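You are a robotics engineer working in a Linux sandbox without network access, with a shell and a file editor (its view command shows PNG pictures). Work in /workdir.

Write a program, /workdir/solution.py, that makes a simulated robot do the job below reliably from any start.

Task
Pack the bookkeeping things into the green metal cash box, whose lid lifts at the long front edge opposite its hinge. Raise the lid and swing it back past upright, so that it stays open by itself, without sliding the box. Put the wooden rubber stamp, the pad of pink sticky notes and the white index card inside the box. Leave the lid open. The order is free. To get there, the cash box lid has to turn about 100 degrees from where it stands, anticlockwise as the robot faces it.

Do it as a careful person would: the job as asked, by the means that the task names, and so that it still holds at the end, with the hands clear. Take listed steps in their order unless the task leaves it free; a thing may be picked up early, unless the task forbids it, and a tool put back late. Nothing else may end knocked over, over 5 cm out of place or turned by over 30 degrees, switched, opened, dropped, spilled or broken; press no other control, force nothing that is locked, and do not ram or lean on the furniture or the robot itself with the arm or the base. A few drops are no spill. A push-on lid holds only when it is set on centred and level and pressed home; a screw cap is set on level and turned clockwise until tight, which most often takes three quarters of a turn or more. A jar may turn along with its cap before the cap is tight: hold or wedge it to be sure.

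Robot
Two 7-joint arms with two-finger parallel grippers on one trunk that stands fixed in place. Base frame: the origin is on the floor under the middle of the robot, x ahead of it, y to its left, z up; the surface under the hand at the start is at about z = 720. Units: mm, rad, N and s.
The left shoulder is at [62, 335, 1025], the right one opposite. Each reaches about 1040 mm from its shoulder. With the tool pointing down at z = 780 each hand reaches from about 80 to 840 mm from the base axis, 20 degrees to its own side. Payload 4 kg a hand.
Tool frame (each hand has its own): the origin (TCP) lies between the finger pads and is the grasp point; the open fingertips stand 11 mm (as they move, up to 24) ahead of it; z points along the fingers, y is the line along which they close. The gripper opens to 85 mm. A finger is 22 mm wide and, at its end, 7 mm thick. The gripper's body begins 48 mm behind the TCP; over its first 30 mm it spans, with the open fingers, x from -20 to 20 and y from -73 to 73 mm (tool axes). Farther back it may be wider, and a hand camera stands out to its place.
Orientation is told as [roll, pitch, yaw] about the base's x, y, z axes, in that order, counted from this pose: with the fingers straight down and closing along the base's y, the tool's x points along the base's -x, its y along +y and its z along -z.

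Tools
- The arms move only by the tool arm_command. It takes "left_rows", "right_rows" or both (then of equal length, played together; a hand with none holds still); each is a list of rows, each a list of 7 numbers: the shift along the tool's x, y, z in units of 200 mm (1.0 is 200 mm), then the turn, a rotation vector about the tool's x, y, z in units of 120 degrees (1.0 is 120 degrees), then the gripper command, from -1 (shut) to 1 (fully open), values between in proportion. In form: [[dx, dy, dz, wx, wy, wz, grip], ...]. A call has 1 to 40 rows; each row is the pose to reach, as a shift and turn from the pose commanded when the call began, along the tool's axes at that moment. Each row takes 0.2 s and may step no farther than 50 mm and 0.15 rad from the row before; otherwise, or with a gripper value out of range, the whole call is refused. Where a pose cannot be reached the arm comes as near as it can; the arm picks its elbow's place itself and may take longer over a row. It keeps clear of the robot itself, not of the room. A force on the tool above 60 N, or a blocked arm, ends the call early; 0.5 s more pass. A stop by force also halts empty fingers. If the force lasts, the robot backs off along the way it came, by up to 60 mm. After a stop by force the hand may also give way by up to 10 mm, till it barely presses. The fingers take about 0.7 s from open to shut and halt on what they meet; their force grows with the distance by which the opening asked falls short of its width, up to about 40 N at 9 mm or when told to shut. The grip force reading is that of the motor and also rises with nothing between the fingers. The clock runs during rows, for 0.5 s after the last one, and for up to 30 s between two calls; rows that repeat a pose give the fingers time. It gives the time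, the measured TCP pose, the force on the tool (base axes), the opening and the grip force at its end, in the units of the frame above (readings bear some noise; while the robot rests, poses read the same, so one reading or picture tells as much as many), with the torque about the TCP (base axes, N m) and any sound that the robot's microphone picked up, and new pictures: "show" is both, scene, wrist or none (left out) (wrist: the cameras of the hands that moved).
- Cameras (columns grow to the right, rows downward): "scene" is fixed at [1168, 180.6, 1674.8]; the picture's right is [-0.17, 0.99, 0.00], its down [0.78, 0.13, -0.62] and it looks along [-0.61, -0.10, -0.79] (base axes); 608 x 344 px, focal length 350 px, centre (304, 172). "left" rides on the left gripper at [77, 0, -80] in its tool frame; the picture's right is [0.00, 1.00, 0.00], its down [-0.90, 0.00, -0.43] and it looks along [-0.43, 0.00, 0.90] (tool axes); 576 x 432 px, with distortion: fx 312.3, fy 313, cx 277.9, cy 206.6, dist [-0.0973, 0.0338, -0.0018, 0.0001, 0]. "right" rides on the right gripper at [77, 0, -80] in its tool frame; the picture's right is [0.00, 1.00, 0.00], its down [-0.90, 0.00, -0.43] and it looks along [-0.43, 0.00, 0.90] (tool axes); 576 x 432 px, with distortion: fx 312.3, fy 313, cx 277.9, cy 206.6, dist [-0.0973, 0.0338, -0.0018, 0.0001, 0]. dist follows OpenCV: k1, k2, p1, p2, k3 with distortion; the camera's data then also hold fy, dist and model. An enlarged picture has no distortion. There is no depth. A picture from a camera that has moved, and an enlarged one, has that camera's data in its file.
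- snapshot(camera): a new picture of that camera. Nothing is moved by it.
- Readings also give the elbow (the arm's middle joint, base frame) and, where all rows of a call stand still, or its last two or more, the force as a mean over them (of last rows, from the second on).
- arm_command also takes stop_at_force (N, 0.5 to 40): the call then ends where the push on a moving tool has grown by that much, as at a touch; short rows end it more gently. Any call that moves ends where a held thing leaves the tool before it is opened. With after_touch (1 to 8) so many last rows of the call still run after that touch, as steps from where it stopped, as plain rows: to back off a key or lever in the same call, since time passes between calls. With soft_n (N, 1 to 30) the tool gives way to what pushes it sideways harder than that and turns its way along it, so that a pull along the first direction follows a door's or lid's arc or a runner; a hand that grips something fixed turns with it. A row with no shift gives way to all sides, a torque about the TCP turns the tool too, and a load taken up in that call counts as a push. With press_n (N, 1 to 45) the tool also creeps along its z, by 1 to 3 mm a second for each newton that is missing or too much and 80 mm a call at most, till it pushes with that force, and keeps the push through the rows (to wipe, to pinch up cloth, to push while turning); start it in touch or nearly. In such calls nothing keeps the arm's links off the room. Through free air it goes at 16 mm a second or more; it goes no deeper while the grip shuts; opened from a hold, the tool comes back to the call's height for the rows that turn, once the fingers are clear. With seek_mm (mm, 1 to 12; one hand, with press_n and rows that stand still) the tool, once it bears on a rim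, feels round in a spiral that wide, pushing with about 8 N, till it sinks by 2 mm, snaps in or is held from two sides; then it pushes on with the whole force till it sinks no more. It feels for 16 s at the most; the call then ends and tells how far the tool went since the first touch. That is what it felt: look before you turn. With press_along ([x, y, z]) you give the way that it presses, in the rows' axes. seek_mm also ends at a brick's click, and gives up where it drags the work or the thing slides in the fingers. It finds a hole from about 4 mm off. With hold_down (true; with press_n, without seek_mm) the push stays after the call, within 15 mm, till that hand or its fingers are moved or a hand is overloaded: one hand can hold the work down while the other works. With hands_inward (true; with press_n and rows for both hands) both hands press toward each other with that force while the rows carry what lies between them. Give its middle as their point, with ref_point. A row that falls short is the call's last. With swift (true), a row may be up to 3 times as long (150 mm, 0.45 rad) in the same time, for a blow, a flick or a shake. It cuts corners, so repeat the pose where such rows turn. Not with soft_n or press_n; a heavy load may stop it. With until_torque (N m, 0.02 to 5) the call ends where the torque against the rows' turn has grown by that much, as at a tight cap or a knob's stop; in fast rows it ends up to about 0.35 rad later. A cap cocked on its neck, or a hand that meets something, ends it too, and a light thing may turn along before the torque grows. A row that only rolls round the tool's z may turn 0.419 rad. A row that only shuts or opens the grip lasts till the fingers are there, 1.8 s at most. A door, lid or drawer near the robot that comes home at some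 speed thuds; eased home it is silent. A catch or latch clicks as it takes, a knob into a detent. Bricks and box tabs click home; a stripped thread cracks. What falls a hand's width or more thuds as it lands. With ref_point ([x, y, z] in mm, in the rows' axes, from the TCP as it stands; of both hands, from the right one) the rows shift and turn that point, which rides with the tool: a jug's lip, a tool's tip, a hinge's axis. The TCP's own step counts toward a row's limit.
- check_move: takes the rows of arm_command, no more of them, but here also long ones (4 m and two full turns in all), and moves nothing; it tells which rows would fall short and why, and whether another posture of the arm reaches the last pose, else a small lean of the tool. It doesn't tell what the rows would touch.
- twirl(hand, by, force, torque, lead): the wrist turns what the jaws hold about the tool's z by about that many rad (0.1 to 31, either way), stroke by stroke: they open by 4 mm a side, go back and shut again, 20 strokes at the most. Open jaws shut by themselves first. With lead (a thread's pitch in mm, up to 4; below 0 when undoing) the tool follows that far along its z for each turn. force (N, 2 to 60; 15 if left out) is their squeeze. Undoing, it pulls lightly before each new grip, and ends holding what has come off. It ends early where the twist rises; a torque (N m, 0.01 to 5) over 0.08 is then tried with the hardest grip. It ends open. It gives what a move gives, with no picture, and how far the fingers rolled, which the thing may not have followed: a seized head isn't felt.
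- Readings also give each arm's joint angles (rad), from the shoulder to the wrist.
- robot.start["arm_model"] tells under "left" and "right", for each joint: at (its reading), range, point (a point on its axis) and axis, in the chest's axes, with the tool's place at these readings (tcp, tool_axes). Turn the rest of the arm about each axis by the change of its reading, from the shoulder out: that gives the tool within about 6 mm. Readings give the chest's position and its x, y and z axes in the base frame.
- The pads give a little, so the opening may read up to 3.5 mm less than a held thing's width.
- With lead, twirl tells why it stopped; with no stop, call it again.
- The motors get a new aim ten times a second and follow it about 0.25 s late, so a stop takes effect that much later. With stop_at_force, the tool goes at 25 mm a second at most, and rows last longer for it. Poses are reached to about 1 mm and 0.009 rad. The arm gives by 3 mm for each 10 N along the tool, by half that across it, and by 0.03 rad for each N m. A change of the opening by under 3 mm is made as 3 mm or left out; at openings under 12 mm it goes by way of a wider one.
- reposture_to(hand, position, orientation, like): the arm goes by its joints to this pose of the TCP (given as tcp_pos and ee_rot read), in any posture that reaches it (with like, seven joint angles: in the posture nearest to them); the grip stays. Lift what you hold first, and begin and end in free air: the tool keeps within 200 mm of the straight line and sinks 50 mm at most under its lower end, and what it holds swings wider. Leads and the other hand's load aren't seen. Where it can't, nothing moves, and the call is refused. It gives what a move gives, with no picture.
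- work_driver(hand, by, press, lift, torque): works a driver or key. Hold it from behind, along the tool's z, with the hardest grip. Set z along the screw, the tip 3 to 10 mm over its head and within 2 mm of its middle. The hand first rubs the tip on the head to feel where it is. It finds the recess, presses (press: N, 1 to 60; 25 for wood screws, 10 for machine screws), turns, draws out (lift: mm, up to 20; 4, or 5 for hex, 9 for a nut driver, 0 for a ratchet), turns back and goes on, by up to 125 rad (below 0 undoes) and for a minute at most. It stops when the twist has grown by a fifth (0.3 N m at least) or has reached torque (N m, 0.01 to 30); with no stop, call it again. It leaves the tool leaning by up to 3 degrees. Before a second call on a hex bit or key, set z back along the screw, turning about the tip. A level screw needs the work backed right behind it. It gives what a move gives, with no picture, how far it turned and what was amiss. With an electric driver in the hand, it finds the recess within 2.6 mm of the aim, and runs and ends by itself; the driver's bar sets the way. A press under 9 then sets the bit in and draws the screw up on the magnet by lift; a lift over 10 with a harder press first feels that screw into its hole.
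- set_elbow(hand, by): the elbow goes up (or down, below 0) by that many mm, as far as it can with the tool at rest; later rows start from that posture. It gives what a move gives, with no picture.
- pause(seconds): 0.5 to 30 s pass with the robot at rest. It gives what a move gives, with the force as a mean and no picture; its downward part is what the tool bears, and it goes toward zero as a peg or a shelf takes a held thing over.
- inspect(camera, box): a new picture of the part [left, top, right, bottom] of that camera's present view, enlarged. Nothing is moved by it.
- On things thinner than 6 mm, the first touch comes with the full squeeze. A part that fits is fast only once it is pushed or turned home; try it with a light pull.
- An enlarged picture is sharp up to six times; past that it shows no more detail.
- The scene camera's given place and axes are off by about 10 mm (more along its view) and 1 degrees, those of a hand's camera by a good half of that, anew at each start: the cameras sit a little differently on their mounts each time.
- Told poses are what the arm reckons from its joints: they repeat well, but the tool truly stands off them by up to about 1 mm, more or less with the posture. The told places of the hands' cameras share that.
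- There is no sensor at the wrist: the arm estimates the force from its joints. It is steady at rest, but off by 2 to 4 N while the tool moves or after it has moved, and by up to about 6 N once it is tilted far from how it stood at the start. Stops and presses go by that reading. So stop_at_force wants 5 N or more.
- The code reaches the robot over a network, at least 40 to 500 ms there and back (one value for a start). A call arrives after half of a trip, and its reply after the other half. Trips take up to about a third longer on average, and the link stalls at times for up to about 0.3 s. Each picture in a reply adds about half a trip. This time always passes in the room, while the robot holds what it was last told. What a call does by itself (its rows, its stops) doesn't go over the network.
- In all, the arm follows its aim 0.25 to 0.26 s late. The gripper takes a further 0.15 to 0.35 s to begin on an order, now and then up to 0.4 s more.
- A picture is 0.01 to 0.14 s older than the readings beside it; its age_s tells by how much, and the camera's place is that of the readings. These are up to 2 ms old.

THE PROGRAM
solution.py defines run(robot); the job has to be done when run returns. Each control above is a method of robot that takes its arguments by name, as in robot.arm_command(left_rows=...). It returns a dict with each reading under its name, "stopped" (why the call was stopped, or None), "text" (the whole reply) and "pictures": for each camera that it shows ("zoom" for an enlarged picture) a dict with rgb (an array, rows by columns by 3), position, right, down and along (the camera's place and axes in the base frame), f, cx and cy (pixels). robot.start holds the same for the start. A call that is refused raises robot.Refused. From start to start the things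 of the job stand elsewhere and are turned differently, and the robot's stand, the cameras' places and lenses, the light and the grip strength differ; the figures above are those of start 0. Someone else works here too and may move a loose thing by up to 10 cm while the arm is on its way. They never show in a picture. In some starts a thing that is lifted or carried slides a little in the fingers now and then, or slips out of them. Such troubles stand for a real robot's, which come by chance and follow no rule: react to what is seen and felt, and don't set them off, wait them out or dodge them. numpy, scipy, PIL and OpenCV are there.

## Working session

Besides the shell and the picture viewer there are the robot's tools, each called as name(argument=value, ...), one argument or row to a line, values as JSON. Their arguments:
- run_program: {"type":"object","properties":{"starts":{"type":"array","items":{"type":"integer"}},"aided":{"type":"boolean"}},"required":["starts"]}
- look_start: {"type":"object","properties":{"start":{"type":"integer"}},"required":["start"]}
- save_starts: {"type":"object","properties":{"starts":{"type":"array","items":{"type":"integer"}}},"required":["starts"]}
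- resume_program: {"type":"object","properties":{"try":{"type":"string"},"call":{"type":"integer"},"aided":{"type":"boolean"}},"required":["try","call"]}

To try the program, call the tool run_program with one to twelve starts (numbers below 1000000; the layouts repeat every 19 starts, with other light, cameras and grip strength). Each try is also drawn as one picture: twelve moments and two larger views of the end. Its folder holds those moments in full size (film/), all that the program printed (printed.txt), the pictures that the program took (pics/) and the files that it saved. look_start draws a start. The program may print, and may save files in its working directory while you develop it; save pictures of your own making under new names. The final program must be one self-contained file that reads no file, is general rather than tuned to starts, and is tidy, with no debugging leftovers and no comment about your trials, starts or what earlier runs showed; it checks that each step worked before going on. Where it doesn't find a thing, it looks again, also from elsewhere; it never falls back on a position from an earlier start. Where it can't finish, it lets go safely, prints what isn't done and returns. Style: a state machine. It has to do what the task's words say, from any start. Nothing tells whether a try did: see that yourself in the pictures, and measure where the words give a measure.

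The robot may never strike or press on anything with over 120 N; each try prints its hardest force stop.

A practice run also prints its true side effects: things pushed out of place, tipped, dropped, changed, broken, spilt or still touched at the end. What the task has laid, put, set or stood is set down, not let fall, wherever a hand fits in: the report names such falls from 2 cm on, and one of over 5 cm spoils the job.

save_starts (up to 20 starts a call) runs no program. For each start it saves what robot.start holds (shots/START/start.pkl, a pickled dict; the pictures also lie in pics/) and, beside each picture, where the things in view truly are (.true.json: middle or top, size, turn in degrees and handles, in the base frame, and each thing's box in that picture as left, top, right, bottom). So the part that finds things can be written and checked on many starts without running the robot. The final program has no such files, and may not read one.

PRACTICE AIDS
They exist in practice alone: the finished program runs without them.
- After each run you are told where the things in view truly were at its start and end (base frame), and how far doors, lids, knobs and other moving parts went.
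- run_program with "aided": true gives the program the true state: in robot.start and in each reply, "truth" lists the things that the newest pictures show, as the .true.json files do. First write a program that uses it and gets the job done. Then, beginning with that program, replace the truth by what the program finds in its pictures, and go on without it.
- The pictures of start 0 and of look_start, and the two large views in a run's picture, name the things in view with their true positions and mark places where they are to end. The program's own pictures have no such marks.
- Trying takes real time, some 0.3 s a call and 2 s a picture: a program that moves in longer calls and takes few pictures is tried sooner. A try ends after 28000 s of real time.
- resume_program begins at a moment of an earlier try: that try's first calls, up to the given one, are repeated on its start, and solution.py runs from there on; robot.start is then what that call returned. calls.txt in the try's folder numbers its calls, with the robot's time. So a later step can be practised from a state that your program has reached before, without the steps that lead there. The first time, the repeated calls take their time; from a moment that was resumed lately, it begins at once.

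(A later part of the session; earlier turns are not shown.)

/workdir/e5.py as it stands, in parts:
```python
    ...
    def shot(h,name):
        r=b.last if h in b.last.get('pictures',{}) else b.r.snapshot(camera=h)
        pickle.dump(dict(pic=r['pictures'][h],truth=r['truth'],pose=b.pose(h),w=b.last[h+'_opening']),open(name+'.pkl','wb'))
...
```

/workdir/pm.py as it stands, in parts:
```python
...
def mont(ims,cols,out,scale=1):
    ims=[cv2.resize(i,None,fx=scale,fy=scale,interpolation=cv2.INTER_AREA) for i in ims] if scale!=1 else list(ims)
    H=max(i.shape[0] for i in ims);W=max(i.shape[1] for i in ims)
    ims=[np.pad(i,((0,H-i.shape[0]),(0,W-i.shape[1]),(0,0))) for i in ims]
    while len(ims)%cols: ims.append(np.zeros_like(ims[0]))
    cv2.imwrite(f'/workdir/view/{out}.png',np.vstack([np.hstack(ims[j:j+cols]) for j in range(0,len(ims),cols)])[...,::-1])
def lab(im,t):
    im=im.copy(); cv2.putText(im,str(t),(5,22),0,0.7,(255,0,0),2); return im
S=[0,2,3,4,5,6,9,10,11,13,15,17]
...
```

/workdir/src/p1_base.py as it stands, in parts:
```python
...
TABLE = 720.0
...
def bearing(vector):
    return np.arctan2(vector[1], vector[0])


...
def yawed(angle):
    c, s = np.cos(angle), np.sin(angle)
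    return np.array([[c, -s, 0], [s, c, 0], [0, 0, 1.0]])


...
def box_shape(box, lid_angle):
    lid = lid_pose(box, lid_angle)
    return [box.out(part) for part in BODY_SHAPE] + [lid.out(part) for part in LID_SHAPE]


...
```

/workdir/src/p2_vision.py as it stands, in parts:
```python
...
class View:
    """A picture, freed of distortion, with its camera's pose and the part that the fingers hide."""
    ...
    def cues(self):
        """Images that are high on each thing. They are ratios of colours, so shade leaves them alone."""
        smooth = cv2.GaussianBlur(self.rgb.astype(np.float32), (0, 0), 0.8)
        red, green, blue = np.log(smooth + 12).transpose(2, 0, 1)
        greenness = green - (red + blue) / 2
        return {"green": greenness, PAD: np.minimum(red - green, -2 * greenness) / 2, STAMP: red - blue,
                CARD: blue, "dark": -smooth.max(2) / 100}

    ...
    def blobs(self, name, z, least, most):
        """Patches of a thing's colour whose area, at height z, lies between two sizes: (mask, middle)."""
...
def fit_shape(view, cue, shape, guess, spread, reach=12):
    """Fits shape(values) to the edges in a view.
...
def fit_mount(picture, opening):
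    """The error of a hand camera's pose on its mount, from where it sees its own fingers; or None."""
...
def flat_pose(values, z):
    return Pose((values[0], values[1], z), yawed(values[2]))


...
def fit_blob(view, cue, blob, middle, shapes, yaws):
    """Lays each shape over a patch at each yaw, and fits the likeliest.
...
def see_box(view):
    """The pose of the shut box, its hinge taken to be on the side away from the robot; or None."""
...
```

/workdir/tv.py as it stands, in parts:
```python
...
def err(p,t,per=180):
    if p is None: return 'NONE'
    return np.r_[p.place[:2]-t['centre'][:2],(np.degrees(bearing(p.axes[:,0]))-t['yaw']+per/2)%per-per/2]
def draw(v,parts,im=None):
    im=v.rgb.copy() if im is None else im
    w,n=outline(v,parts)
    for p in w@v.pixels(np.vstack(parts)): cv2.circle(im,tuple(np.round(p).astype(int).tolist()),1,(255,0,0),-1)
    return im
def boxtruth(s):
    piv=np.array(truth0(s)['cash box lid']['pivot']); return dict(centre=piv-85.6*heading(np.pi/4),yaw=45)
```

```bash
cd /workdir && cat src/p2_vision.py
```

```text
# ---------------------------------------------------------------- seeing

CAMERA_MOUNT = Pose((76.8, 0, -79.6), np.array([[0, -0.9035, -0.4286], [1, 0, 0], [0, -0.4286, 0.9035]]))
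MOUNT_SPREAD = np.array([4, 4, 7, 0.009, 0.009, 0.009])
EDGE_STEP = {"green": 0.06, PAD: 0.03, STAMP: 0.1, CARD: 0.025, "dark": 0.2}


def nudge(error):
    return Pose(error[:3], turned(error[3:]))


class View:
    """A picture, freed of distortion, with its camera's pose and the part that the fingers hide."""

    def __init__(self, picture, mount_error=np.zeros(6), opening=None):
        self.focal = np.array([picture["f"], picture.get("fy", picture["f"])], float)
        self.centre = np.array([picture["cx"], picture["cy"]], float)
        self.rgb = np.ascontiguousarray(picture["rgb"])
        if picture.get("dist") is not None:
            matrix = np.vstack([np.c_[np.diag(self.focal), self.centre], UP])
            self.rgb = cv2.undistort(self.rgb, matrix, np.array(picture["dist"], float))
        told = Pose(picture["position"], np.array([picture["right"], picture["down"], picture["along"]], float).T)
        self.camera = told * nudge(mount_error)
        self.tool = told * CAMERA_MOUNT.inverse()
        self.clear = np.zeros(self.rgb.shape[:2], bool)
        self.clear[3:-3, 3:-3] = True
        if opening is not None:
            self.hide([self.tool.out(part) for part in finger_shape(opening)], 4)

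    def pixels(self, points):
        seen = self.camera.into(points)
        return seen[..., :2] / np.maximum(seen[..., 2:], 5) * self.focal + self.centre

    def on_level(self, pixels, z):
        flat = (np.asarray(pixels, float) - self.centre) / self.focal
        rays = np.concatenate([flat, np.ones_like(flat[..., :1])], -1) @ self.camera.axes.T
        return self.camera.place + rays * (z - self.camera.place[2]) / np.minimum(rays[..., 2:], -1e-3)

    def scale(self, point):
        """Pixels per mm at a point."""
        return self.focal[0] / max(self.camera.into(point)[2], 5)

    def silhouette(self, parts):
        mask = np.zeros(self.clear.shape, np.uint8)
        for part in parts:
            hull = cv2.convexHull(np.clip(self.pixels(part), -4000, 4000).astype(np.float32))
            cv2.fillConvexPoly(mask, np.round(hull * 8).astype(np.int32), 1, shift=3)
        return mask > 0

    def hide(self, parts, margin=2):
        hidden = cv2.dilate(self.silhouette(parts).astype(np.uint8), np.ones((2 * margin + 1,) * 2))
        self.clear &= hidden == 0

    def sample(self, image, pixels, outside=None):
        mode = "nearest" if outside is None else "constant"
        return map_coordinates(image.astype(np.float32), [pixels[..., 1], pixels[..., 0]],
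                               order=1, mode=mode, cval=outside or 0)

    def shows(self, pixels):
        return self.sample(self.clear, pixels, outside=0) > 0.99

    @cached_property
    def cues(self):
        """Images that are high on each thing. They are ratios of colours, so shade leaves them alone."""
        smooth = cv2.GaussianBlur(self.rgb.astype(np.float32), (0, 0), 0.8)
        red, green, blue = np.log(smooth + 12).transpose(2, 0, 1)
        greenness = green - (red + blue) / 2
        return {"green": greenness, PAD: np.minimum(red - green, -2 * greenness) / 2, STAMP: red - blue,
                CARD: blue, "dark": -smooth.max(2) / 100}

    @cached_property
    def masks(self):
        """Pixels of each thing's colour, judged against the tint of the bright table."""
        cues = self.cues
        brightness = -cues["dark"]
        pale = (brightness > 0.6 * np.percentile(brightness, 97)) & (np.abs(cues["green"]) < 0.07)
        pale &= cues[STAMP] < 0.45
        tint = {name: np.median(cue[pale]) if pale.sum() > 2000 else 0.0 for name, cue in cues.items()}
        masks = {"green": cues["green"] > tint["green"] + 0.16,
                 PAD: (cues[PAD] > tint[PAD] + 0.045) & (cues[STAMP] < tint[STAMP] + 0.3) & (brightness > 0.7),
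                 STAMP: (cues[STAMP] > tint[STAMP] + 0.27) & (cues["green"] < 0.12) & (brightness > 0.4),
                 CARD: (brightness > 0.5 * np.percentile(brightness, 97)) & (cues[STAMP] < tint[STAMP] + 0.15)
                 & (cues["green"] < tint["green"] + 0.1) & (cues[PAD] < tint[PAD] + 0.04)}
        return {name: cv2.morphologyEx(mask.astype(np.uint8), cv2.MORPH_OPEN, np.ones((3, 3))) > 0
                for name, mask in masks.items()}

    def blobs(self, name, z, least, most):
        """Patches of a thing's colour whose area, at height z, lies between two sizes: (mask, middle)."""
        closed = cv2.morphologyEx((self.masks[name] & self.clear).astype(np.uint8), cv2.MORPH_CLOSE, np.ones((3, 3)))
        count, labels, stats, middles = cv2.connectedComponentsWithStats(closed)
        for label in sorted(range(1, count), key=lambda k: -stats[k, cv2.CC_STAT_AREA]):
            middle = self.on_level(middles[label], z)
            if least < stats[label, cv2.CC_STAT_AREA] / self.scale(middle) ** 2 < most and in_workspace(middle):
                yield labels == label, middle


def in_workspace(point):
    return 230 < point[0] < 1000 and -520 < point[1] < 620


def find_edges(view, cue, pixels, normals, reach):
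    """Along each outward normal, the offset and the height of the cue's steepest drop."""
    offsets = np.arange(-reach - 1, reach + 1.01, 0.5)
    profile = view.sample(view.cues[cue], pixels[:, None] + normals[:, None] * offsets[:, None])
    drop, offsets = profile[:, :-4] - profile[:, 4:], offsets[2:-2]
    best = np.clip((drop * (1 - 0.5 * np.abs(offsets) / reach)).argmax(1), 1, len(offsets) - 2)
    before, peak, after = (drop[np.arange(len(best)), best + k] for k in (-1, 0, 1))
    between = np.clip((after - before) / np.maximum(2 * (2 * peak - before - after), 1e-6), -1, 1)
    return offsets[best] + between / 2, peak


def outline(view, parts):
    """Samples of a shape's outline, as weights on its corner points, and their outward normals."""
    pixels = [view.pixels(part).astype(np.float32) for part in parts]
    hulls = [cv2.convexHull(points, returnPoints=False)[:, 0] for points in pixels]
    firsts = np.cumsum([0] + [len(part) for part in parts])
    weights, normals = [], []
    for index, (points, hull) in enumerate(zip(pixels, hulls)):
        sides = points[np.roll(hull, -1)] - points[hull]
        lengths = np.linalg.norm(sides, axis=1) + 1e-6
        ends = np.cumsum(lengths)
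        count = int(np.clip(ends[-1] / 4, 12, 140))
        for distance in (np.arange(count) + 0.5) * ends[-1] / count:
            side = np.searchsorted(ends, distance)
            rest = (ends[side] - distance) / lengths[side]
            spot = tuple(map(float, points[hull[side]] + sides[side] * (1 - rest)))
            if any(cv2.pointPolygonTest(pixels[k][hulls[k]], spot, True) > -0.5
                   for k in range(len(parts)) if k != index):
                continue
            row = np.zeros(firsts[-1])
            row[firsts[index] + hull[side]] += rest
            row[firsts[index] + hull[(side + 1) % len(hull)]] += 1 - rest
            weights.append(row)
            normals.append((sides[side, 1] / lengths[side], -sides[side, 0] / lengths[side]))
    return np.array(weights).reshape(-1, firsts[-1]), np.array(normals).reshape(-1, 2)


def descend(project, values, guess, spread, normals, offsets, tolerance):
    """One robust least-squares step that moves projected points by offsets along their normals."""
    here = project(values)
    slopes = np.array([((project(values + step) - here) * normals).sum(1) / 0.02
                       for step in np.diag(spread * 0.02)]).T
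    drift, step = (values - guess) / spread, np.zeros(len(values))
    for _ in range(4):
        weights = 0.3 / (1 + ((offsets - slopes @ step) / tolerance) ** 2)
        step = np.linalg.solve(slopes.T * weights @ slopes + np.eye(len(values)), slopes.T @ (weights * offsets) - drift)
    return values + step * spread


def fit_shape(view, cue, shape, guess, spread, reach=12):
    """Fits shape(values) to the edges in a view.

    Gives the values, the share of the visible outline that lies on an edge, and the share that is visible.
    """
    values = guess = np.array(guess, float)
    support = visible = 0.0
    for width in (reach, reach, reach * 0.7, reach / 2, reach / 3, 3, 3):
        width = max(3, round(width))
        weights, normals = outline(view, shape(values))
        pixels = weights @ view.pixels(np.vstack(shape(values)))
        shown = view.shows(pixels)
        offsets, heights = find_edges(view, cue, pixels, normals, width)
        good = shown & (heights > EDGE_STEP[cue]) & view.shows(pixels + normals * offsets[:, None])
        if good.sum() < 8:
            return values, 0.0, 0.0
        support, visible = (good & (np.abs(offsets) < 2)).sum() / shown.sum(), shown.mean()
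        values = descend(lambda v: weights[good] @ view.pixels(np.vstack(shape(v))), values, guess,
                         np.array(spread, float), normals[good], offsets[good], width / 3)
    return values, support, visible


def fit_mount(picture, opening):
    """The error of a hand camera's pose on its mount, from where it sees its own fingers; or None."""
    view = View(picture)
    half, tip = opening / 2, fingertip(opening)
    lines = [((-6, half, tip + 0.2), (6, half, tip + 0.2), (0, 0, 1)),
             ((-10.8, half, tip - 32), (-10.8, half, tip - 6), (-1, 0, 0)),
             ((9, half + 1.5, tip - 0.5), (9, half + 6, tip - 0.5), (0, 0, 1)),
             ((6.5, half + 13.5, tip - 32), (6.5, half + 13.5, tip - 15), (0, 1, 0))]
    points, ahead, outside = [], [], []
    for (start, end, out), side in itertools.product(lines, (-1, 1)):
        run = np.linspace(start, end, 10) * (1, side, 1)
        points.append(run)
        ahead.append(run + unit(run[-1] - run[0]))
        outside.append(run + np.multiply(out, (1, side, 1)))
    points, ahead, outside = (view.tool.out(np.vstack(group)) for group in (points, ahead, outside))
    told = view.camera

    def project(error, what=points):
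        seen = (told * nudge(error)).into(what)
        return seen[:, :2] / seen[:, 2:] * view.focal + view.centre

    error = np.zeros(6)
    normals = (project(error, ahead) - project(error))[:, ::-1] * (1, -1)
    normals *= np.sign((normals * (project(error, outside) - project(error))).sum(1, keepdims=True))
    normals /= np.linalg.norm(normals, axis=1, keepdims=True)
    sideways = np.arange(-16, 16.1, 1.3)
    shifts = corners(sideways, sideways, np.arange(-24, 24.1, 3))
    seen = told.into(points) - shifts[:, None]
    pixels = seen[..., :2] / seen[..., 2:] * view.focal + view.centre
    dark = view.cues["dark"]
    contrast = view.sample(dark, pixels - 4 * normals) - view.sample(dark, pixels + 4 * normals)
    error[:3] = shifts[np.clip(contrast, -0.7, 0.7).sum(1).argmax()]
    for width in (6, 5, 4, 3, 3):
        offsets, heights = find_edges(view, "dark", project(error), normals, width)
        good = heights > EDGE_STEP["dark"]
        error = descend(lambda e: project(e)[good], error, np.zeros(6), MOUNT_SPREAD,
                        normals[good], offsets[good], width / 4)
    on_edge = (good & (np.abs(offsets) < 1.5)).reshape(len(lines), 2, -1).mean(2)
    return error if on_edge.mean(0).min() > 0.6 else None


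def flat_pose(values, z):
    return Pose((values[0], values[1], z), yawed(values[2]))


def overlap(view, mask, parts):
    drawn = view.silhouette(parts) & view.clear
    return (drawn & mask).sum() / max((drawn | mask).sum(), 1)


def fit_blob(view, cue, blob, middle, shapes, yaws):
    """Lays each shape over a patch at each yaw, and fits the likeliest.

    Gives (quality, index of the shape, values) for the best.
    """
    trials = []
    for (index, shape), yaw in itertools.product(enumerate(shapes), yaws):
        values = np.array([middle[0], middle[1], yaw])
        rows, columns = np.nonzero((view.silhouette(shape(values)) & view.clear)[::2, ::2])
        if len(rows):
            values[:2] += (middle - view.on_level((2 * columns.mean(), 2 * rows.mean()), middle[2]))[:2]
            trials.append((overlap(view, blob, shape(values)), index, values))
    best = (0.0, 0, None)
    reach = np.clip(np.sqrt(blob.sum()) / 6, 4, 25)
    for _, index, values in sorted(trials, key=lambda trial: -trial[0])[:3]:
        values, support, visible = fit_shape(view, cue, shapes[index], values, (30, 30, 0.5), reach)
        quality = min(support, overlap(view, blob, shapes[index](values)), visible + 0.25)
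        best = max(best, (quality, index, values), key=lambda result: result[0])
    return best


def see_box(view):
    """The pose of the shut box, its hinge taken to be on the side away from the robot; or None."""
    for blob, middle in view.blobs("green", TABLE + 70, 12000, 90000):
        yaws = bearing(middle) + radians(np.arange(-90, 90, 15))
        quality, _, values = fit_blob(view, "green", blob, middle, [lambda v: box_shape(flat_pose(v, TABLE), 0)], yaws)
        if quality > 0.5:
            return flat_pose(values, TABLE)
    return None


def see_solid(view, name, z=TABLE):
    """Poses of patches that fit the pad or the stamp resting at height z: [(quality, pose)]."""
    def shape_in(rest):
        return lambda values: [(flat_pose(values, z) * rest).out(part) for part in SHAPES[name]]

    shapes = [shape_in(rest) for rest in RESTS[name]]
    height, least, most, span = (8, 2200, 10000, 90) if name == PAD else (30, 800, 5000, 360)
    found = []
    for blob, middle in itertools.islice(view.blobs(name, z + height, least, most), 5):
        quality, index, values = fit_blob(view, name, blob, middle, shapes, radians(np.arange(0, span, 20)))
        if quality > 0.6:
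            found.append((quality, flat_pose(values, z) * RESTS[name][index]))
    return sorted(found, key=lambda result: -result[0])


class Map:
    """A view redrawn as seen from straight above, over a square of a level plane."""

    def __init__(self, view, middle, half, step):
        ticks = np.arange(-half, half + 1, step)
        self.view, self.step = view, step
        self.points = middle + np.stack([*np.meshgrid(ticks, ticks), np.zeros((len(ticks),) * 2)], -1)
        self.pixels = view.pixels(self.points)
        self.shown = cv2.erode(view.shows(self.pixels).astype(np.uint8), np.ones((3, 3))) > 0

    def draw(self, image):
        return self.view.sample(image, self.pixels)

    def slopes(self, cue):
        image = self.draw(self.view.cues[cue])
        return [cv2.Sobel(image, cv2.CV_32F, *axis) / 4 * self.shown for axis in ((1, 0), (0, 1))]


def see_card(view, near, half, z=TABLE):
    """Poses of card-sized bright rectangles in a square round a point: [(quality, pose)]."""
    step = max(2.5, 1.2 / view.scale(at_height(near, z)))
    plan = Map(view, at_height(near, z + 1.5), half + 75, step)
    slope_x, slope_y = plan.slopes(CARD)
    size = 2 * int(78 / step) + 1
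    score, yaw_at = np.zeros(plan.shown.shape, np.float32), np.zeros(plan.shown.shape)
    for yaw in radians(np.arange(0, 180, 3)):
        axes = yawed(yaw)[:2, :2]
        total = 0
        for axis in (0, 1):
            across, along = (slope_x * axes[0, k] + slope_y * axes[1, k] for k in (axis, 1 - axis))
            for sign in (-1, 1):
                edge = np.clip((-sign * across - np.abs(along)) / 0.05, 0, 1).astype(np.float32)
                ends = [sign * CARD_HALF[axis] * axes[:, axis] + end * CARD_HALF[1 - axis] * axes[:, 1 - axis]
                        for end in (-1, 1)]
                line = np.zeros((size, size), np.float32)
                cv2.line(line, *(tuple(np.round(end / step + size // 2).astype(int).tolist()) for end in ends), 1)
                total = total + cv2.filter2D(edge, -1, line / line.sum(), borderType=cv2.BORDER_CONSTANT)
        yaw_at[total > score] = yaw
        score = np.maximum(score, total)
    found = []
    for _ in range(3):
        cell = np.unravel_index(score.argmax(), score.shape)
        spot = plan.points[cell]
        if score[cell] < 1:
            break
        score[np.linalg.norm(plan.points - spot, axis=-1) < 30] = 0
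        values, support, visible = fit_shape(view, CARD, lambda v: [flat_pose(v, z).out(SHAPES[CARD][0])],
                                             (*spot[:2], yaw_at[cell]), (10, 10, 0.1), 5)
        pose = flat_pose(values, z)
        face = view.silhouette([pose.out(SHAPES[CARD][0] * (0.92, 0.88, 1))]) & view.clear
        white = (face & view.masks[CARD]).sum() / max(face.sum(), 1)
        quality = min(support, visible + 0.1, white)
        if quality > 0.6 and in_workspace(pose.place):
            found.append((quality, pose))
    return sorted(found, key=lambda result: -result[0])


def see_table_edge(view, near):
    """The table's edge on the left arm's side as a pose on it with x pointing outward; or None."""
    plan = Map(view, at_height(near, TABLE), 330, 2.5)
    slope_x, slope_y = plan.slopes("dark")
    strength = np.hypot(slope_x, slope_y)
    strong = (strength > 0.35) & (plan.draw(view.cues["green"]) < 0.15)
    points, directions = plan.points[strong], np.arctan2(slope_y, slope_x)[strong]
    most, guess = 0, None
    for outward in radians(np.arange(70, 180, 1.0)):
        offsets = points[np.cos(directions - outward) > 0.95] @ heading(outward)
        counts, bins = np.histogram(offsets - near @ heading(outward), np.arange(-100, 400, 2.0))
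        counts = counts[1:] + counts[:-1]
        if counts.max() > most:
            most, guess = counts.max(), (outward, bins[counts.argmax() + 1])
    if most < 70:
        return None
    edge = Pose(at_height(near, TABLE) + heading(guess[0]) * guess[1], yawed(guess[0]))
    for reach in (6, 3):
        line = edge.out(np.outer(np.arange(-250, 251, 4), (0, 1, 0)))
        pixels = view.pixels(line)
        normals = view.pixels(line + edge.axes[:, 0]) - pixels
        normals /= np.linalg.norm(normals, axis=1, keepdims=True)
        offsets, heights = find_edges(view, "dark", pixels, normals, reach)
        good = view.shows(pixels) & (heights > EDGE_STEP["dark"])
        if good.sum() < 30:
            return None
        spots = view.on_level((pixels + normals * offsets[:, None])[good], TABLE)
        dx, dy, x, y = cv2.fitLine(spots[:, :2].astype(np.float32), cv2.DIST_WELSCH, 1.0, 0.01, 0.001)[:, 0]
        outward = np.array([dy, -dx, 0.0]) * np.sign(np.dot((dy, -dx, 0), edge.axes[:, 0]))
        edge = Pose((x, y, TABLE), yawed(bearing(outward)))
        edge = edge.shifted(edge.axes[:, 1] * edge.into(near)[1])
    return edge
```

```bash
cd /workdir && cat lib.py && cat tv.py && cat pm.py && cat t1.py && cat kin.py && cat tr.py && cat m.py
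```

```text
import numpy as np, cv2, pickle
from scipy.spatial.transform import Rotation as Rot
R0=np.diag([-1.,1.,-1.])
UP=np.array([0,0,1.])
def unit(v):
    v=np.asarray(v,float); return v/np.linalg.norm(v)
def frame(z,x):
    z=unit(z); x=np.asarray(x,float); x=unit(x-z*(x@z)); return np.column_stack([x,np.cross(z,x),z])
def rot(axis,a): return Rot.from_rotvec(unit(axis)*a).as_matrix()
def rpy(R): return Rot.from_matrix(R@R0.T).as_euler('xyz')
class Bot:
    def __init__(s,robot):
        s.r=robot; s.last=robot.start; s.grip={h:min(1,robot.start[h+'_opening']/42.5-1) for h in('left','right')}; s.n=0
    def pose(s,h):
        return np.array(s.last[h+'_tcp_pos'],float), Rot.from_euler('xyz',s.last[h+'_ee_rot']).as_matrix()@R0
    def path(s,h,pts,step=45,turn=0.14):
        p,R=s.pose(h); out=[]
        for q,Q in pts:
            q=p if q is None else np.asarray(q,float); Q=R if Q is None else Q
            w=Rot.from_matrix(R.T@Q).as_rotvec()
            n=max(1,int(np.ceil(max(np.linalg.norm(q-p)/step,np.linalg.norm(w)/turn))))
            for k in range(1,n+1): out.append((p+(q-p)*k/n,R@Rot.from_rotvec(w*k/n).as_matrix()))
            p,R=q,Q
        return out
    def rows(s,h,poses):
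        p,R=s.pose(h)
        return [[*map(float,R.T@(q-p)/200),*map(float,Rot.from_matrix(R.T@Q).as_rotvec()/np.radians(120)),float(s.grip[h])] for q,Q in poses]
    def move(s,h,pts,step=45,turn=0.14,mm=None,**kw):
        if mm is not None: s.grip[h]=float(np.clip(mm/42.5-1,-1,1))
        poses=s.path(h,pts,step,turn)
        while poses:
            part,poses=poses[:40],poses[40:]
            s.last=s.r.arm_command(**{h+'_rows':s.rows(h,part)},**kw)
            if s.last['stopped']: break
        s.say(h); return s.last
    def say(s,h):
        l=s.last
        print(h,'t',l['time'],'p',l[h+'_tcp_pos'],'rot',l[h+'_ee_rot'],'F',l[h+'_contact_force'],'op',l[h+'_opening'],'gf',l[h+'_grasp_force'],'q',l[h+'_joint angles'],'stop',(l['stopped'] or '')[:60], [x[:200] for x in l['text'].split('\n') if not x.startswith(('left_','right_','time','chest','stopped','left joints','right joints'))])
    def snap(s,c,name=None,box=None):
        r=s.r.snapshot(camera=c) if box is None else s.r.inspect(camera=c,box=box)
        p=r['pictures'][c if box is None else 'zoom']
        if name:
            pickle.dump((p,r.get('truth')),open(name+'.pkl','wb')); cv2.imwrite(name+'.png',p['rgb'][...,::-1])
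        return p
def truth(r): return {t['name']:t for t in r['truth']}
def tip(w): return 11+np.sqrt(57**2-(w/2-5)**2)-np.sqrt(57**2-37.5**2)
def play(b,h,poses,**kw):
    "poses: (p,R,opening)"
    while poses:
        part,poses=poses[:40],poses[40:]
        rows=b.rows(h,[(p,R) for p,R,w in part])
        for r,(p,R,w) in zip(rows,part): r[6]=b.grip[h]=float(np.clip(w/42.5-1,-1,1))
        b.last=b.r.arm_command(**{h+'_rows':rows},**kw)
        if b.last['stopped']: break
    b.say(h)
def show(b,*names):
    T=truth(b.r.snapshot(camera='scene'))
    for n in names:
        t=T.get(n,{}); print('   T',n,{k:t[k] for k in('centre','yaw','tilt','now','foot_top_z','size') if k in t})
    return T
def lid_pose(piv,u,th,r,h,alpha,w,lean):
    v=np.cross(u,UP)
    th,alpha,lean=np.radians([th,alpha,lean])
    er=-u*np.cos(th)+UP*np.sin(th); eh=u*np.sin(th)+UP*np.cos(th)
    ph=th+alpha
    z=u*np.cos(ph)-UP*np.sin(ph); y=u*np.sin(ph)+UP*np.cos(ph)
    z=z*np.cos(lean)-v*np.sin(lean)
    R=np.column_stack([np.cross(y,z),y,z])
    return piv+er*r+eh*h+y*w/2-z*tip(w),R,w
def lid_at(piv,u,th):
    f=lambda xs,ys:np.interp(th,xs,ys)
    return lid_pose(piv,u,th,f([8,30],[173.5,148]),f([0,30,60,100],[-1,-8,-3,0]),f([0,60,100],[15,0,-12]),f([25,55],[70,42]),f([50,100],[12,0]))
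def lid_at(piv,u,th):
    f=lambda xs,ys:np.interp(th,xs,ys)
    return lid_pose(piv,u,th,f([42,63],[173.5,148]),f([0,42,63,80,100],[0,-1,-12,-4,0]),f([0,30,60,100],[15,25,25,-12]),f([50,65,85],[70,56,42]),f([50,100],[12,0]))
def open_lid(b,piv,u):
    p,R,w=lid_pose(piv,u,0,200,-12,15,70,12)
    b.move('right',[(p+UP*150,R),(p,R)],mm=w)
    p,R,w=lid_pose(piv,u,0,173.5,-12,15,70,12)
    b.move('right',[(p,R)],step=8)
    for a,z in((0,42),(42,99)):
        play(b,'right',[lid_at(piv,u,t) for t in np.arange(a,z+.1,3)]); show(b,'cash box','cash box lid')
    play(b,'right',[lid_pose(piv,u,99,148,0,-12,w,0) for w in np.linspace(42,80,10)])
    p,R=b.pose('right')
    R2=frame(-UP,[-1,0.3,0])
    b.move('right',[(p-R[:,2]*70,R),([400,-420,1080],R2)],mm=85); show(b,'cash box','cash box lid')
def leaning(toward,lean,flip=1):
    "tool tipped so the fingers point along `toward`; camera on the near side"
    t=unit(toward); a=np.radians(lean)
    return frame(t*np.sin(a)-UP*np.cos(a),-t*flip)
def heading(a): return np.array([np.cos(a),np.sin(a),0.])
def swing(z):
    a=np.cross(-UP,z); s=np.linalg.norm(a)
    return a/s*np.arctan2(s,-z[2]) if s>1e-9 else np.zeros(3)
def split(R,lo):
    sw=swing(R[:,2]); x=Rot.from_rotvec(-sw).apply(R[:,0]); return sw,(np.arctan2(x[1],x[0])-lo)%(2*np.pi)+lo
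def join(sw,psi): return Rot.from_rotvec(sw).as_matrix()@frame(-UP,heading(psi))
def glide(b,h,p,R,**kw):
    lo=np.radians(-250 if h=='left' else -110)
    p0,R0_=b.pose(h); s0,a0=split(R0_,lo); s1,a1=split(R,lo)
    n=int(np.ceil(max(np.linalg.norm(p-p0)/45,(abs(a1-a0)+np.linalg.norm(s1-s0))/.135,1)))
    return b.move(h,[(p0+(p-p0)*f,join(s0+(s1-s0)*f,a0+(a1-a0)*f)) for f in np.arange(1,n+1)/n],step=49,turn=.149,**kw)
import time
exec(open('src/p1_base.py').read()+open('src/p2_vision.py').read())
from pm import *
from tr import truth as truth0, load
np.set_printoptions(precision=1,suppress=True,linewidth=220,sign=' ')
cal=pickle.load(open('cal.pkl','rb'))
def err(p,t,per=180):
    if p is None: return 'NONE'
    return np.r_[p.place[:2]-t['centre'][:2],(np.degrees(bearing(p.axes[:,0]))-t['yaw']+per/2)%per-per/2]
def draw(v,parts,im=None):
    im=v.rgb.copy() if im is None else im
    w,n=outline(v,parts)
    for p in w@v.pixels(np.vstack(parts)): cv2.circle(im,tuple(np.round(p).astype(int).tolist()),1,(255,0,0),-1)
    return im
def boxtruth(s):
    piv=np.array(truth0(s)['cash box lid']['pivot']); return dict(centre=piv-85.6*heading(np.pi/4),yaw=45)
import sys,pickle,cv2,numpy as np
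def mont(ims,cols,out,scale=1):
    ims=[cv2.resize(i,None,fx=scale,fy=scale,interpolation=cv2.INTER_AREA) for i in ims] if scale!=1 else list(ims)
    H=max(i.shape[0] for i in ims);W=max(i.shape[1] for i in ims)
    ims=[np.pad(i,((0,H-i.shape[0]),(0,W-i.shape[1]),(0,0))) for i in ims]
    while len(ims)%cols: ims.append(np.zeros_like(ims[0]))
    cv2.imwrite(f'/workdir/view/{out}.png',np.vstack([np.hstack(ims[j:j+cols]) for j in range(0,len(ims),cols)])[...,::-1])
def lab(im,t):
    im=im.copy(); cv2.putText(im,str(t),(5,22),0,0.7,(255,0,0),2); return im
S=[0,2,3,4,5,6,9,10,11,13,15,17]
def shot(s,n): return pickle.load(open(f'/workdir/runs/008_start{s}/{n}.pkl','rb'))
exec(open('tv.py').read())
for s in S:
    print(s,cal[s][:3],np.degrees(cal[s][3:]))
    for n in ('over','stamp','pad1','card2','box1'):
        d=shot(s,n); t=time.time(); e=fit_mount(d['pic'],d['w']); 
        if n in('pad1','card2','box1') or e is None: print('    ',n,None if e is None else (e[:3],np.degrees(e[3:])),round(time.time()-t,2))
import numpy as np
from scipy.spatial.transform import Rotation as Rot
from scipy.optimize import least_squares
class Kin:
    def __init__(s,start,h):
        m=start['arm_model'][h]; s.c=np.array(start['chest position'])
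        s.at=np.array(m['at']); s.lo,s.hi=np.array(m['range']).T; s.pt=np.array(m['point'])+s.c; s.ax=np.array(m['axis']); s.ax/=np.linalg.norm(s.ax,axis=1)[:,None]
        s.tcp=np.array(m['tcp'])+s.c; s.R=np.array(m['tool_axes']).T
    def fk(s,q):
        R=np.eye(3);t=np.zeros(3);pts=[];axs=[]
        Ms=Rot.from_rotvec(s.ax*(q-s.at)[:,None]).as_matrix()
        for i in range(7):
            pts.append(R@s.pt[i]+t); axs.append(R@s.ax[i])
            t=t+R@(s.pt[i]-Ms[i]@s.pt[i]); R=R@Ms[i]
        return R@s.tcp+t,R@s.R,np.array(pts),np.array(axs)
    def ik(s,p,R,q0,iters=60):
        q=np.array(q0,float)
        for _ in range(iters):
            a,A,pts,axs=s.fk(q)
            e=np.r_[(p-a)/300,Rot.from_matrix(R@A.T).as_rotvec()]
            if np.linalg.norm(e)<1e-4: break
            J=np.vstack([np.cross(axs,a-pts).T/300,axs.T])
            free=np.ones(7,bool)
            for _ in range(3):
                Jf=J*free
                d=Jf.T@np.linalg.solve(Jf@Jf.T+1e-3*np.eye(6),e)
                d*=min(1,0.3/max(1e-9,np.abs(d).max()))
                bad=(q+d<s.lo)|(q+d>s.hi)
                if not (bad&free).any(): break
                free&=~bad
            q=np.clip(q+d,s.lo,s.hi)
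        return q,np.linalg.norm(e[:3])*300,np.linalg.norm(e[3:])
import json,pickle,numpy as np
def load(i): return pickle.load(open(f'/workdir/shots/{i}/start.pkl','rb'))
def truth(i):
    d={}
    for c in ['scene','left','right']:
        for t in json.load(open(f'/workdir/shots/{i}/pics/000_{c}.true.json'))['things']:
            d.setdefault(t['name'],t).setdefault('cams',[]).append(c[0])
    return d
if __name__=='__main__':
  for i in range(19):
    d=truth(i);s=load(i)
    print('--',i,s['left_tcp_pos'],s['right_tcp_pos'],s['pictures']['scene']['position'],s['pictures']['scene']['f'],s['chest position'])
    for n,t in sorted(d.items()):
        print('   ',n,{k:v for k,v in t.items() if k in('centre','size','yaw','pivot','cams') or (k=='handles' and 'lid' in n)})
import sys,cv2,numpy as np
out=sys.argv[1]; cols=int(sys.argv[2]); ims=[cv2.imread(f) for f in sys.argv[3:]]
H=max(i.shape[0] for i in ims);W=max(i.shape[1] for i in ims)
o=[]
for f,i in zip(sys.argv[3:],ims):
    z=np.zeros((H,W,3),np.uint8); z[:i.shape[0],:i.shape[1]]=i; cv2.putText(z,'/'.join(f.split('/')[-3:])[-45:],(3,14),0,0.45,(0,255,255),1); o.append(z)
while len(o)%cols:o.append(np.zeros_like(o[0]))
m=np.vstack([np.hstack(o[j:j+cols]) for j in range(0,len(o),cols)])
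s=min(1,1900/m.shape[1]); 
if s<1: m=cv2.resize(m,None,fx=s,fy=s,interpolation=cv2.INTER_AREA)
cv2.imwrite('view/'+out+'.png',m)
```

View /workdir/start0/pics/000_scene.png

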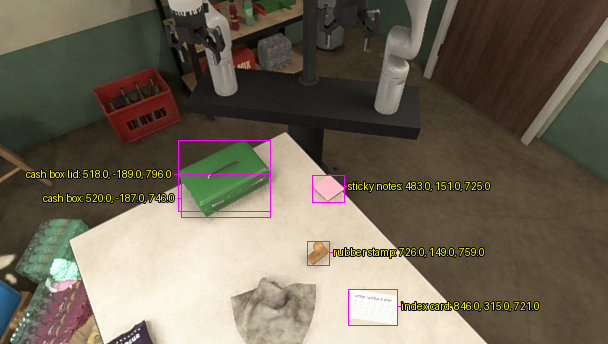

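```bash
cd /workdir && cat e5.py && python3 tr.py | head -30 && nproc && python3 -c "
exec(open('tv.py').read())
ims=[]
for n in ['box1','box2','over','stamp','pad1','pad2','card1','card2']:
    ims.append(lab(shot(0,n)['pic']['rgb'],n))
mont(ims,4,'a',0.8)
print(shot(0,'over')['truth'])
"
```

```text
def run(robot):
    b=Bot(robot); T=truth(robot.start); L=T['cash box lid']
    piv=np.array(L['pivot']); u=unit([1,1,0]); v=np.cross(u,UP); c=piv-u*85.6
    def shot(h,name):
        r=b.last if h in b.last.get('pictures',{}) else b.r.snapshot(camera=h)
        pickle.dump(dict(pic=r['pictures'][h],truth=r['truth'],pose=b.pose(h),w=b.last[h+'_opening']),open(name+'.pkl','wb'))
    R=frame(-UP,-u); glide(b,'right',c+UP*190,R,show='wrist'); shot('right','box1')
    R=frame(-UP,-v); glide(b,'right',c-u*84+UP*130,R,show='wrist'); shot('right','box2')
    glide(b,'right',np.array([400,-420,1080.]),frame(-UP,[-1,0.3,0]))
    def look(name,key,hgt,psi,lean=0):
        p=np.array(T[key]['centre']); t=unit((p-[60,330,0])*[1,1,0]); R=join(swing(t*np.sin(lean)-UP*np.cos(lean)),np.radians(psi))
        glide(b,'left',p-R[:,2]*hgt,R,show='wrist'); shot('left',name)
    look('over','rubber stamp',260,-135,.25)
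    look('stamp','rubber stamp',130,-135,.25)
    look('pad1','sticky notes',130,-135,0)
    look('pad2','sticky notes',110,-45,0)
    look('card1','index card',150,-45,.4)
    look('card2','index card',110,-135,.4)
-- 0 [342.4, 155.7, 1172.9] [397.5, -231.3, 1122.7] [1168.   180.6 1674.8] 349.7 [0.0, 0.0, 1024.8]
    cash box {'centre': [520.0, -187.0, 746.0], 'size': [250.0, 168.0, 53.0], 'yaw': -45.0, 'cams': ['s', 'l', 'r']}
    cash box lid {'centre': [518.0, -189.0, 796.0], 'handles': [[458.0, -249.0, 780.0]], 'pivot': [581.0, -127.0, 774.0], 'cams': ['s', 'l', 'r']}
    index card {'centre': [846.0, 315.0, 721.0], 'size': [127.0, 76.0, 2.0], 'yaw': 91.0, 'cams': ['s', 'l', 'r']}
    rubber stamp {'centre': [726.0, 149.0, 759.0], 'size': [62.0, 32.0, 78.0], 'yaw': -41.0, 'cams': ['s', 'l', 'r']}
    sticky notes {'centre': [483.0, 151.0, 725.0], 'size': [76.0, 76.0, 10.0], 'yaw': -131.0, 'cams': ['s', 'l', 'r']}
-- 1 [445.7, 113.4, 1089.6] [441.8, -316.2, 1121.3] [1153.7 -244.  1395. ] 472.6 [0.1, -0.1, 1025.0]
    cash box {'centre': [484.0, -223.0, 746.0], 'size': [250.0, 168.0, 53.0], 'yaw': -45.0, 'cams': ['s', 'l', 'r']}
    cash box lid {'centre': [483.0, -224.0, 796.0], 'handles': [[423.0, -284.0, 780.0]], 'pivot': [545.0, -162.0, 774.0], 'cams': ['s', 'l', 'r']}
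    index card {'centre': [636.0, 152.0, 721.0], 'size': [127.0, 76.0, 2.0], 'yaw': -52.0, 'cams': ['s', 'l', 'r']}
    rubber stamp {'centre': [594.0, -33.0, 759.0], 'size': [62.0, 32.0, 78.0], 'yaw': -6.0, 'cams': ['s', 'l', 'r']}
    sticky notes {'centre': [491.0, 153.0, 725.0], 'size': [76.0, 76.0, 10.0], 'yaw': 39.0, 'cams': ['s', 'l', 'r']}
-- 2 [538.4, 70.4, 1078.6] [453.7, -299.8, 1096.4] [1313.3 -155.6 1907.4] 472.6 [0.1, -0.1, 1024.7]
    cash box {'centre': [520.0, -258.0, 746.0], 'size': [250.0, 168.0, 53.0], 'yaw': -45.0, 'cams': ['s', 'l', 'r']}
    cash box lid {'centre': [518.0, -260.0, 796.0], 'handles': [[458.0, -320.0, 780.0]], 'pivot': [580.0, -197.0, 774.0], 'cams': ['s', 'l', 'r']}
    index card {'centre': [712.0, 271.0, 721.0], 'size': [127.0, 76.0, 2.0], 'yaw': -43.0, 'cams': ['s', 'l', 'r']}
    rubber stamp {'centre': [572.0, -101.0, 759.0], 'size': [62.0, 32.0, 78.0], 'yaw': -137.0, 'cams': ['s', 'l', 'r']}
    sticky notes {'centre': [572.0, 150.0, 725.0], 'size': [76.0, 76.0, 10.0], 'yaw': -73.0, 'cams': ['s', 'l', 'r']}
-- 3 [361.0, 106.2, 1163.9] [466.4, -278.5, 1083.2] [ 693.1 -663.4 1523.1] 366.4 [0.1, -0.0, 1024.8]
    cash box {'centre': [520.0, -187.0, 746.0], 'size': [250.0, 168.0, 53.0], 'yaw': -45.0, 'cams': ['s', 'l', 'r']}
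    cash box lid {'centre': [518.0, -189.0, 796.0], 'handles': [[458.0, -249.0, 780.0]], 'pivot': [581.0, -127.0, 774.0], 'cams': ['s', 'l', 'r']}
    index card {'centre': [751.0, 205.0, 721.0], 'size': [127.0, 76.0, 2.0], 'yaw': 115.0, 'cams': ['s', 'l', 'r']}
    rubber stamp {'centre': [648.0, 11.0, 759.0], 'size': [62.0, 32.0, 78.0], 'yaw': -39.0, 'cams': ['s', 'l', 'r']}
    sticky notes {'centre': [421.0, 64.0, 725.0], 'size': [76.0, 76.0, 10.0], 'yaw': 20.0, 'cams': ['s', 'l', 'r']}
-- 4 [408.9, 209.9, 1134.2] [433.6, -152.0, 1131.3] [1020.6  428.2 1666.6] 295.8 [0.0, -0.0, 1024.7]
    cash box {'centre': [555.0, -152.0, 746.0], 'size': [250.0, 168.0, 53.0], 'yaw': -45.0, 'cams': ['s', 'l', 'r']}
    cash box lid {'centre': [553.0, -154.0, 796.0], 'handles': [[494.0, -214.0, 780.0]], 'pivot': [616.0, -91.0, 774.0], 'cams': ['s', 'l', 'r']}
    index card {'centre': [841.0, 306.0, 721.0], 'size': [127.0, 76.0, 2.0], 'yaw': -110.0, 'cams': ['s', 'l', 'r']}
    rubber stamp {'centre': [712.0, 234.0, 759.0], 'size': [62.0, 32.0, 78.0], 'yaw': -169.0, 'cams': ['s', 'l', 'r']}
    sticky notes {'centre': [549.0, 141.0, 725.0], 'size': [76.0, 76.0, 10.0], 'yaw': 33.0, 'cams': ['s', 'l', 'r']}
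2
[{'name': 'cash box lid', 'centre': [518.0, -189.0, 796.0], 'handles': [[458.0, -249.0, 780.0]], 'moves': 'turns', 'axis': [-0.71, 0.71, 0.0], 'pivot': [581.0, -127.0, 774.0], 'now': -0.0, 'shut_open': [0.0, 105.0]}, {'name': 'rubber stamp', 'centre': [726.0, 149.0, 759.0], 'size': [62.0, 32.0, 78.0], 'yaw': -41.0, 'tilt': 0, 'foot_top_z': [720.0, 798.0], 'handles': [[726.0, 149.0, 781.0]]}, {'name': 'sticky notes', 'centre': [483.0, 151.0, 725.0], 'size': [76.0, 76.0, 10.0], 'yaw': -131.0, 'tilt': 0, 'foot_top_z': [720.0, 730.0]}, {'name': 'index card', 'centre': [846.0, 315.0, 721.0], 'size': [127.0, 76.0, 2.0], 'yaw': 91.0, 'tilt': 0, 'foot_top_z': [720.0, 722.0]}, {'name': 'dust rag', 'centre': [900.0, 58.0, 733.0], 'corners': [[812.0, 156.0, 724.0], [829.0, 10.0, 747.0], [885.0, -68.0, 723.0], [1040.0, 104.0, 724.0]], 'top_z': 773.0, 'own_corners': [[882.0, 42.0, 723.0], [812.0, 156.0, 724.0], [1040.0, 104.0, 724.0], [885.0, -68.0, 723.0]], 'lies_open': 0.61}, {'name': 'cash box', 'centre': [520.0, -187.0, 746.0], 'size': [250.0, 168.0, 53.0], 'yaw': -45.0, 'tilt': 0, 'foot_top_z': [720.0, 773.0]}]
```

```bash
cd /workdir && cat > t2.py <<'EOF'
exec(open('tv.py').read())
ims=[]
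for s in S:
    d=shot(s,'box1'); e=fit_mount(d['pic'],d['w'])
    out=[]
    for n in('box1','box2'):
        d=shot(s,n); t=time.time(); v=View(d['pic'],e,d['w']); b=see_box(v)
        if b is not None:
            E=err(b,boxtruth(s),360); E[:2]=yawed(-np.pi/4)[:2,:2]@E[:2]
        else: E='NONE'
        out+=[E,round(time.time()-t,2)]
        if s in (0,3,9,15): ims.append(lab(draw(v,box_shape(b if b is not None else flat_pose([*boxtruth(s)['centre'][:2],np.pi/4],720),0)),f'{s} {n}'))
    print(s,*out)
mont(ims,4,'a',0.85)
EOF
python3 t2.py
```

```text
0 NONE 0.19 NONE 0.18
2 [   0.7    1.   180. ] 0.18 NONE 0.18
3 NONE 0.2 [-0.5  6.2  0.2] 0.17
4 NONE 0.17 [ 0.5  0.8 -0.4] 0.17
5 NONE 0.18 NONE 0.18
6 NONE 0.17 [ 0.7  1.2  0.2] 0.18
9 NONE 0.18 [ 1.6  4.9  0.1] 0.18
10 NONE 0.17 [-2.9  4.2 -0.5] 0.18
11 NONE 0.19 [ 1.6  1.4 -0.2] 0.18
13 NONE 0.18 [ 1.2  4.4 -0. ] 0.18
15 NONE 0.18 [-2.1  0.6  0.6] 0.17
17 NONE 0.19 [ 0.3  1.3 -0. ] 0.17
```

View /workdir/view/a.png

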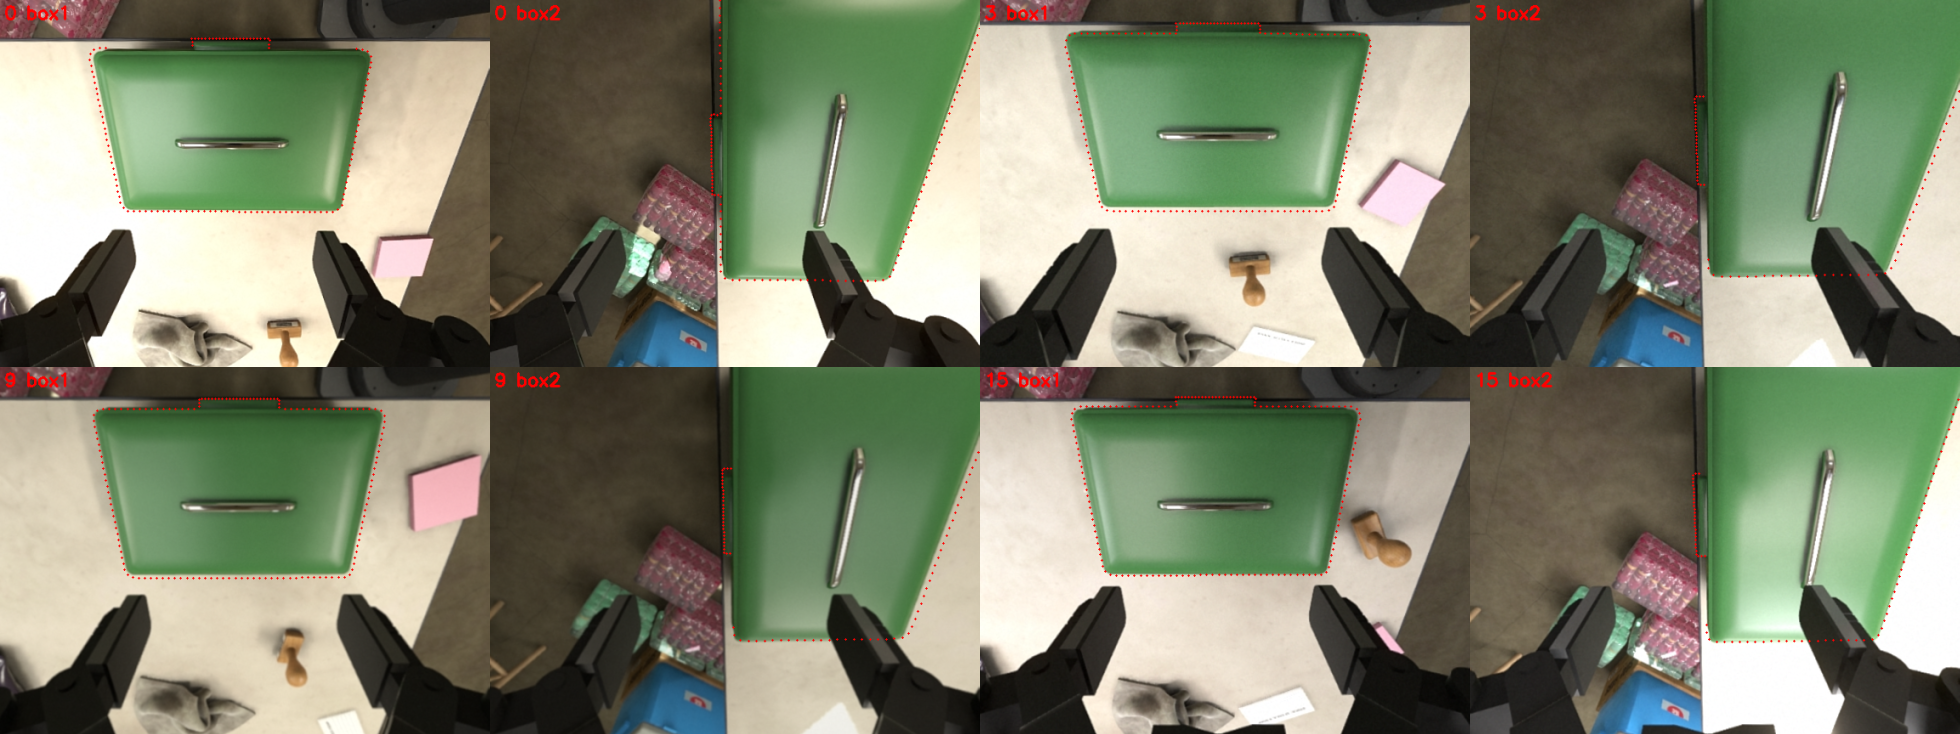

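```bash
cd /workdir && cat > t3.py <<'EOF'
exec(open('tv.py').read())
ims=[]
for s in S[:4]:
    d=shot(s,'box1'); e=fit_mount(d['pic'],d['w'])
    v=View(d['pic'],e,d['w'])
    for blob,middle in v.blobs('green',790,12000,90000):
        print(s,middle,blob.sum())
        sh=lambda v: box_shape(flat_pose(v, TABLE), 0)
        print(fit_blob(v,'green',blob,middle,[sh],bearing(middle) + radians(np.arange(-90, 90, 15))))
        print(fit_shape(v,'green',sh,[*boxtruth(s)['centre'][:2],np.pi/4],(30,30,.5),6), boxtruth(s))
    ims+= [v.rgb[:280,60:480], np.dstack([np.clip(v.cues['green']*300+60,0,255).astype(np.uint8)]*3)[:280,60:480]]
mont(ims[:4],2,'a',2)
EOF
python3 t3.py
```

```text
0 [ 505.2 -195.2  790. ] 51915
(np.float64(0.3492063492063492), 0, array([ 519.5, -185.7,    0.8]))
(array([ 521.6, -187.7,    0.8]), np.float64(0.4444444444444444), np.float64(1.0)) {'centre': array([ 520.5, -187.5,  774. ]), 'yaw': 45}
2 [ 499.9 -262.5  790. ] 55355
(np.float64(0.5538461538461539), 0, array([ 519.2, -256.3,   -2.4]))
(array([ 519.2, -256.1,    0.8]), np.float64(0.535031847133758), np.float64(1.0)) {'centre': array([ 519.5, -257.5,  774. ]), 'yaw': 45}
3 [ 506.8 -202.9  790. ] 63959
(np.float64(0.4230769230769231), 0, array([ 519. , -188.2,    0.8]))
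(array([ 518.3, -187.5,    0.8]), np.float64(0.5576923076923077), np.float64(1.0)) {'centre': array([ 520.5, -187.5,  774. ]), 'yaw': 45}
4 [ 537.7 -159.2  790. ] 52817
(np.float64(0.48031496062992124), 0, array([ 554.7, -150.2,    0.8]))
(array([ 554.7, -150.2,    0.8]), np.float64(0.48031496062992124), np.float64(1.0)) {'centre': array([ 555.5, -151.5,  774. ]), 'yaw': 45}
```

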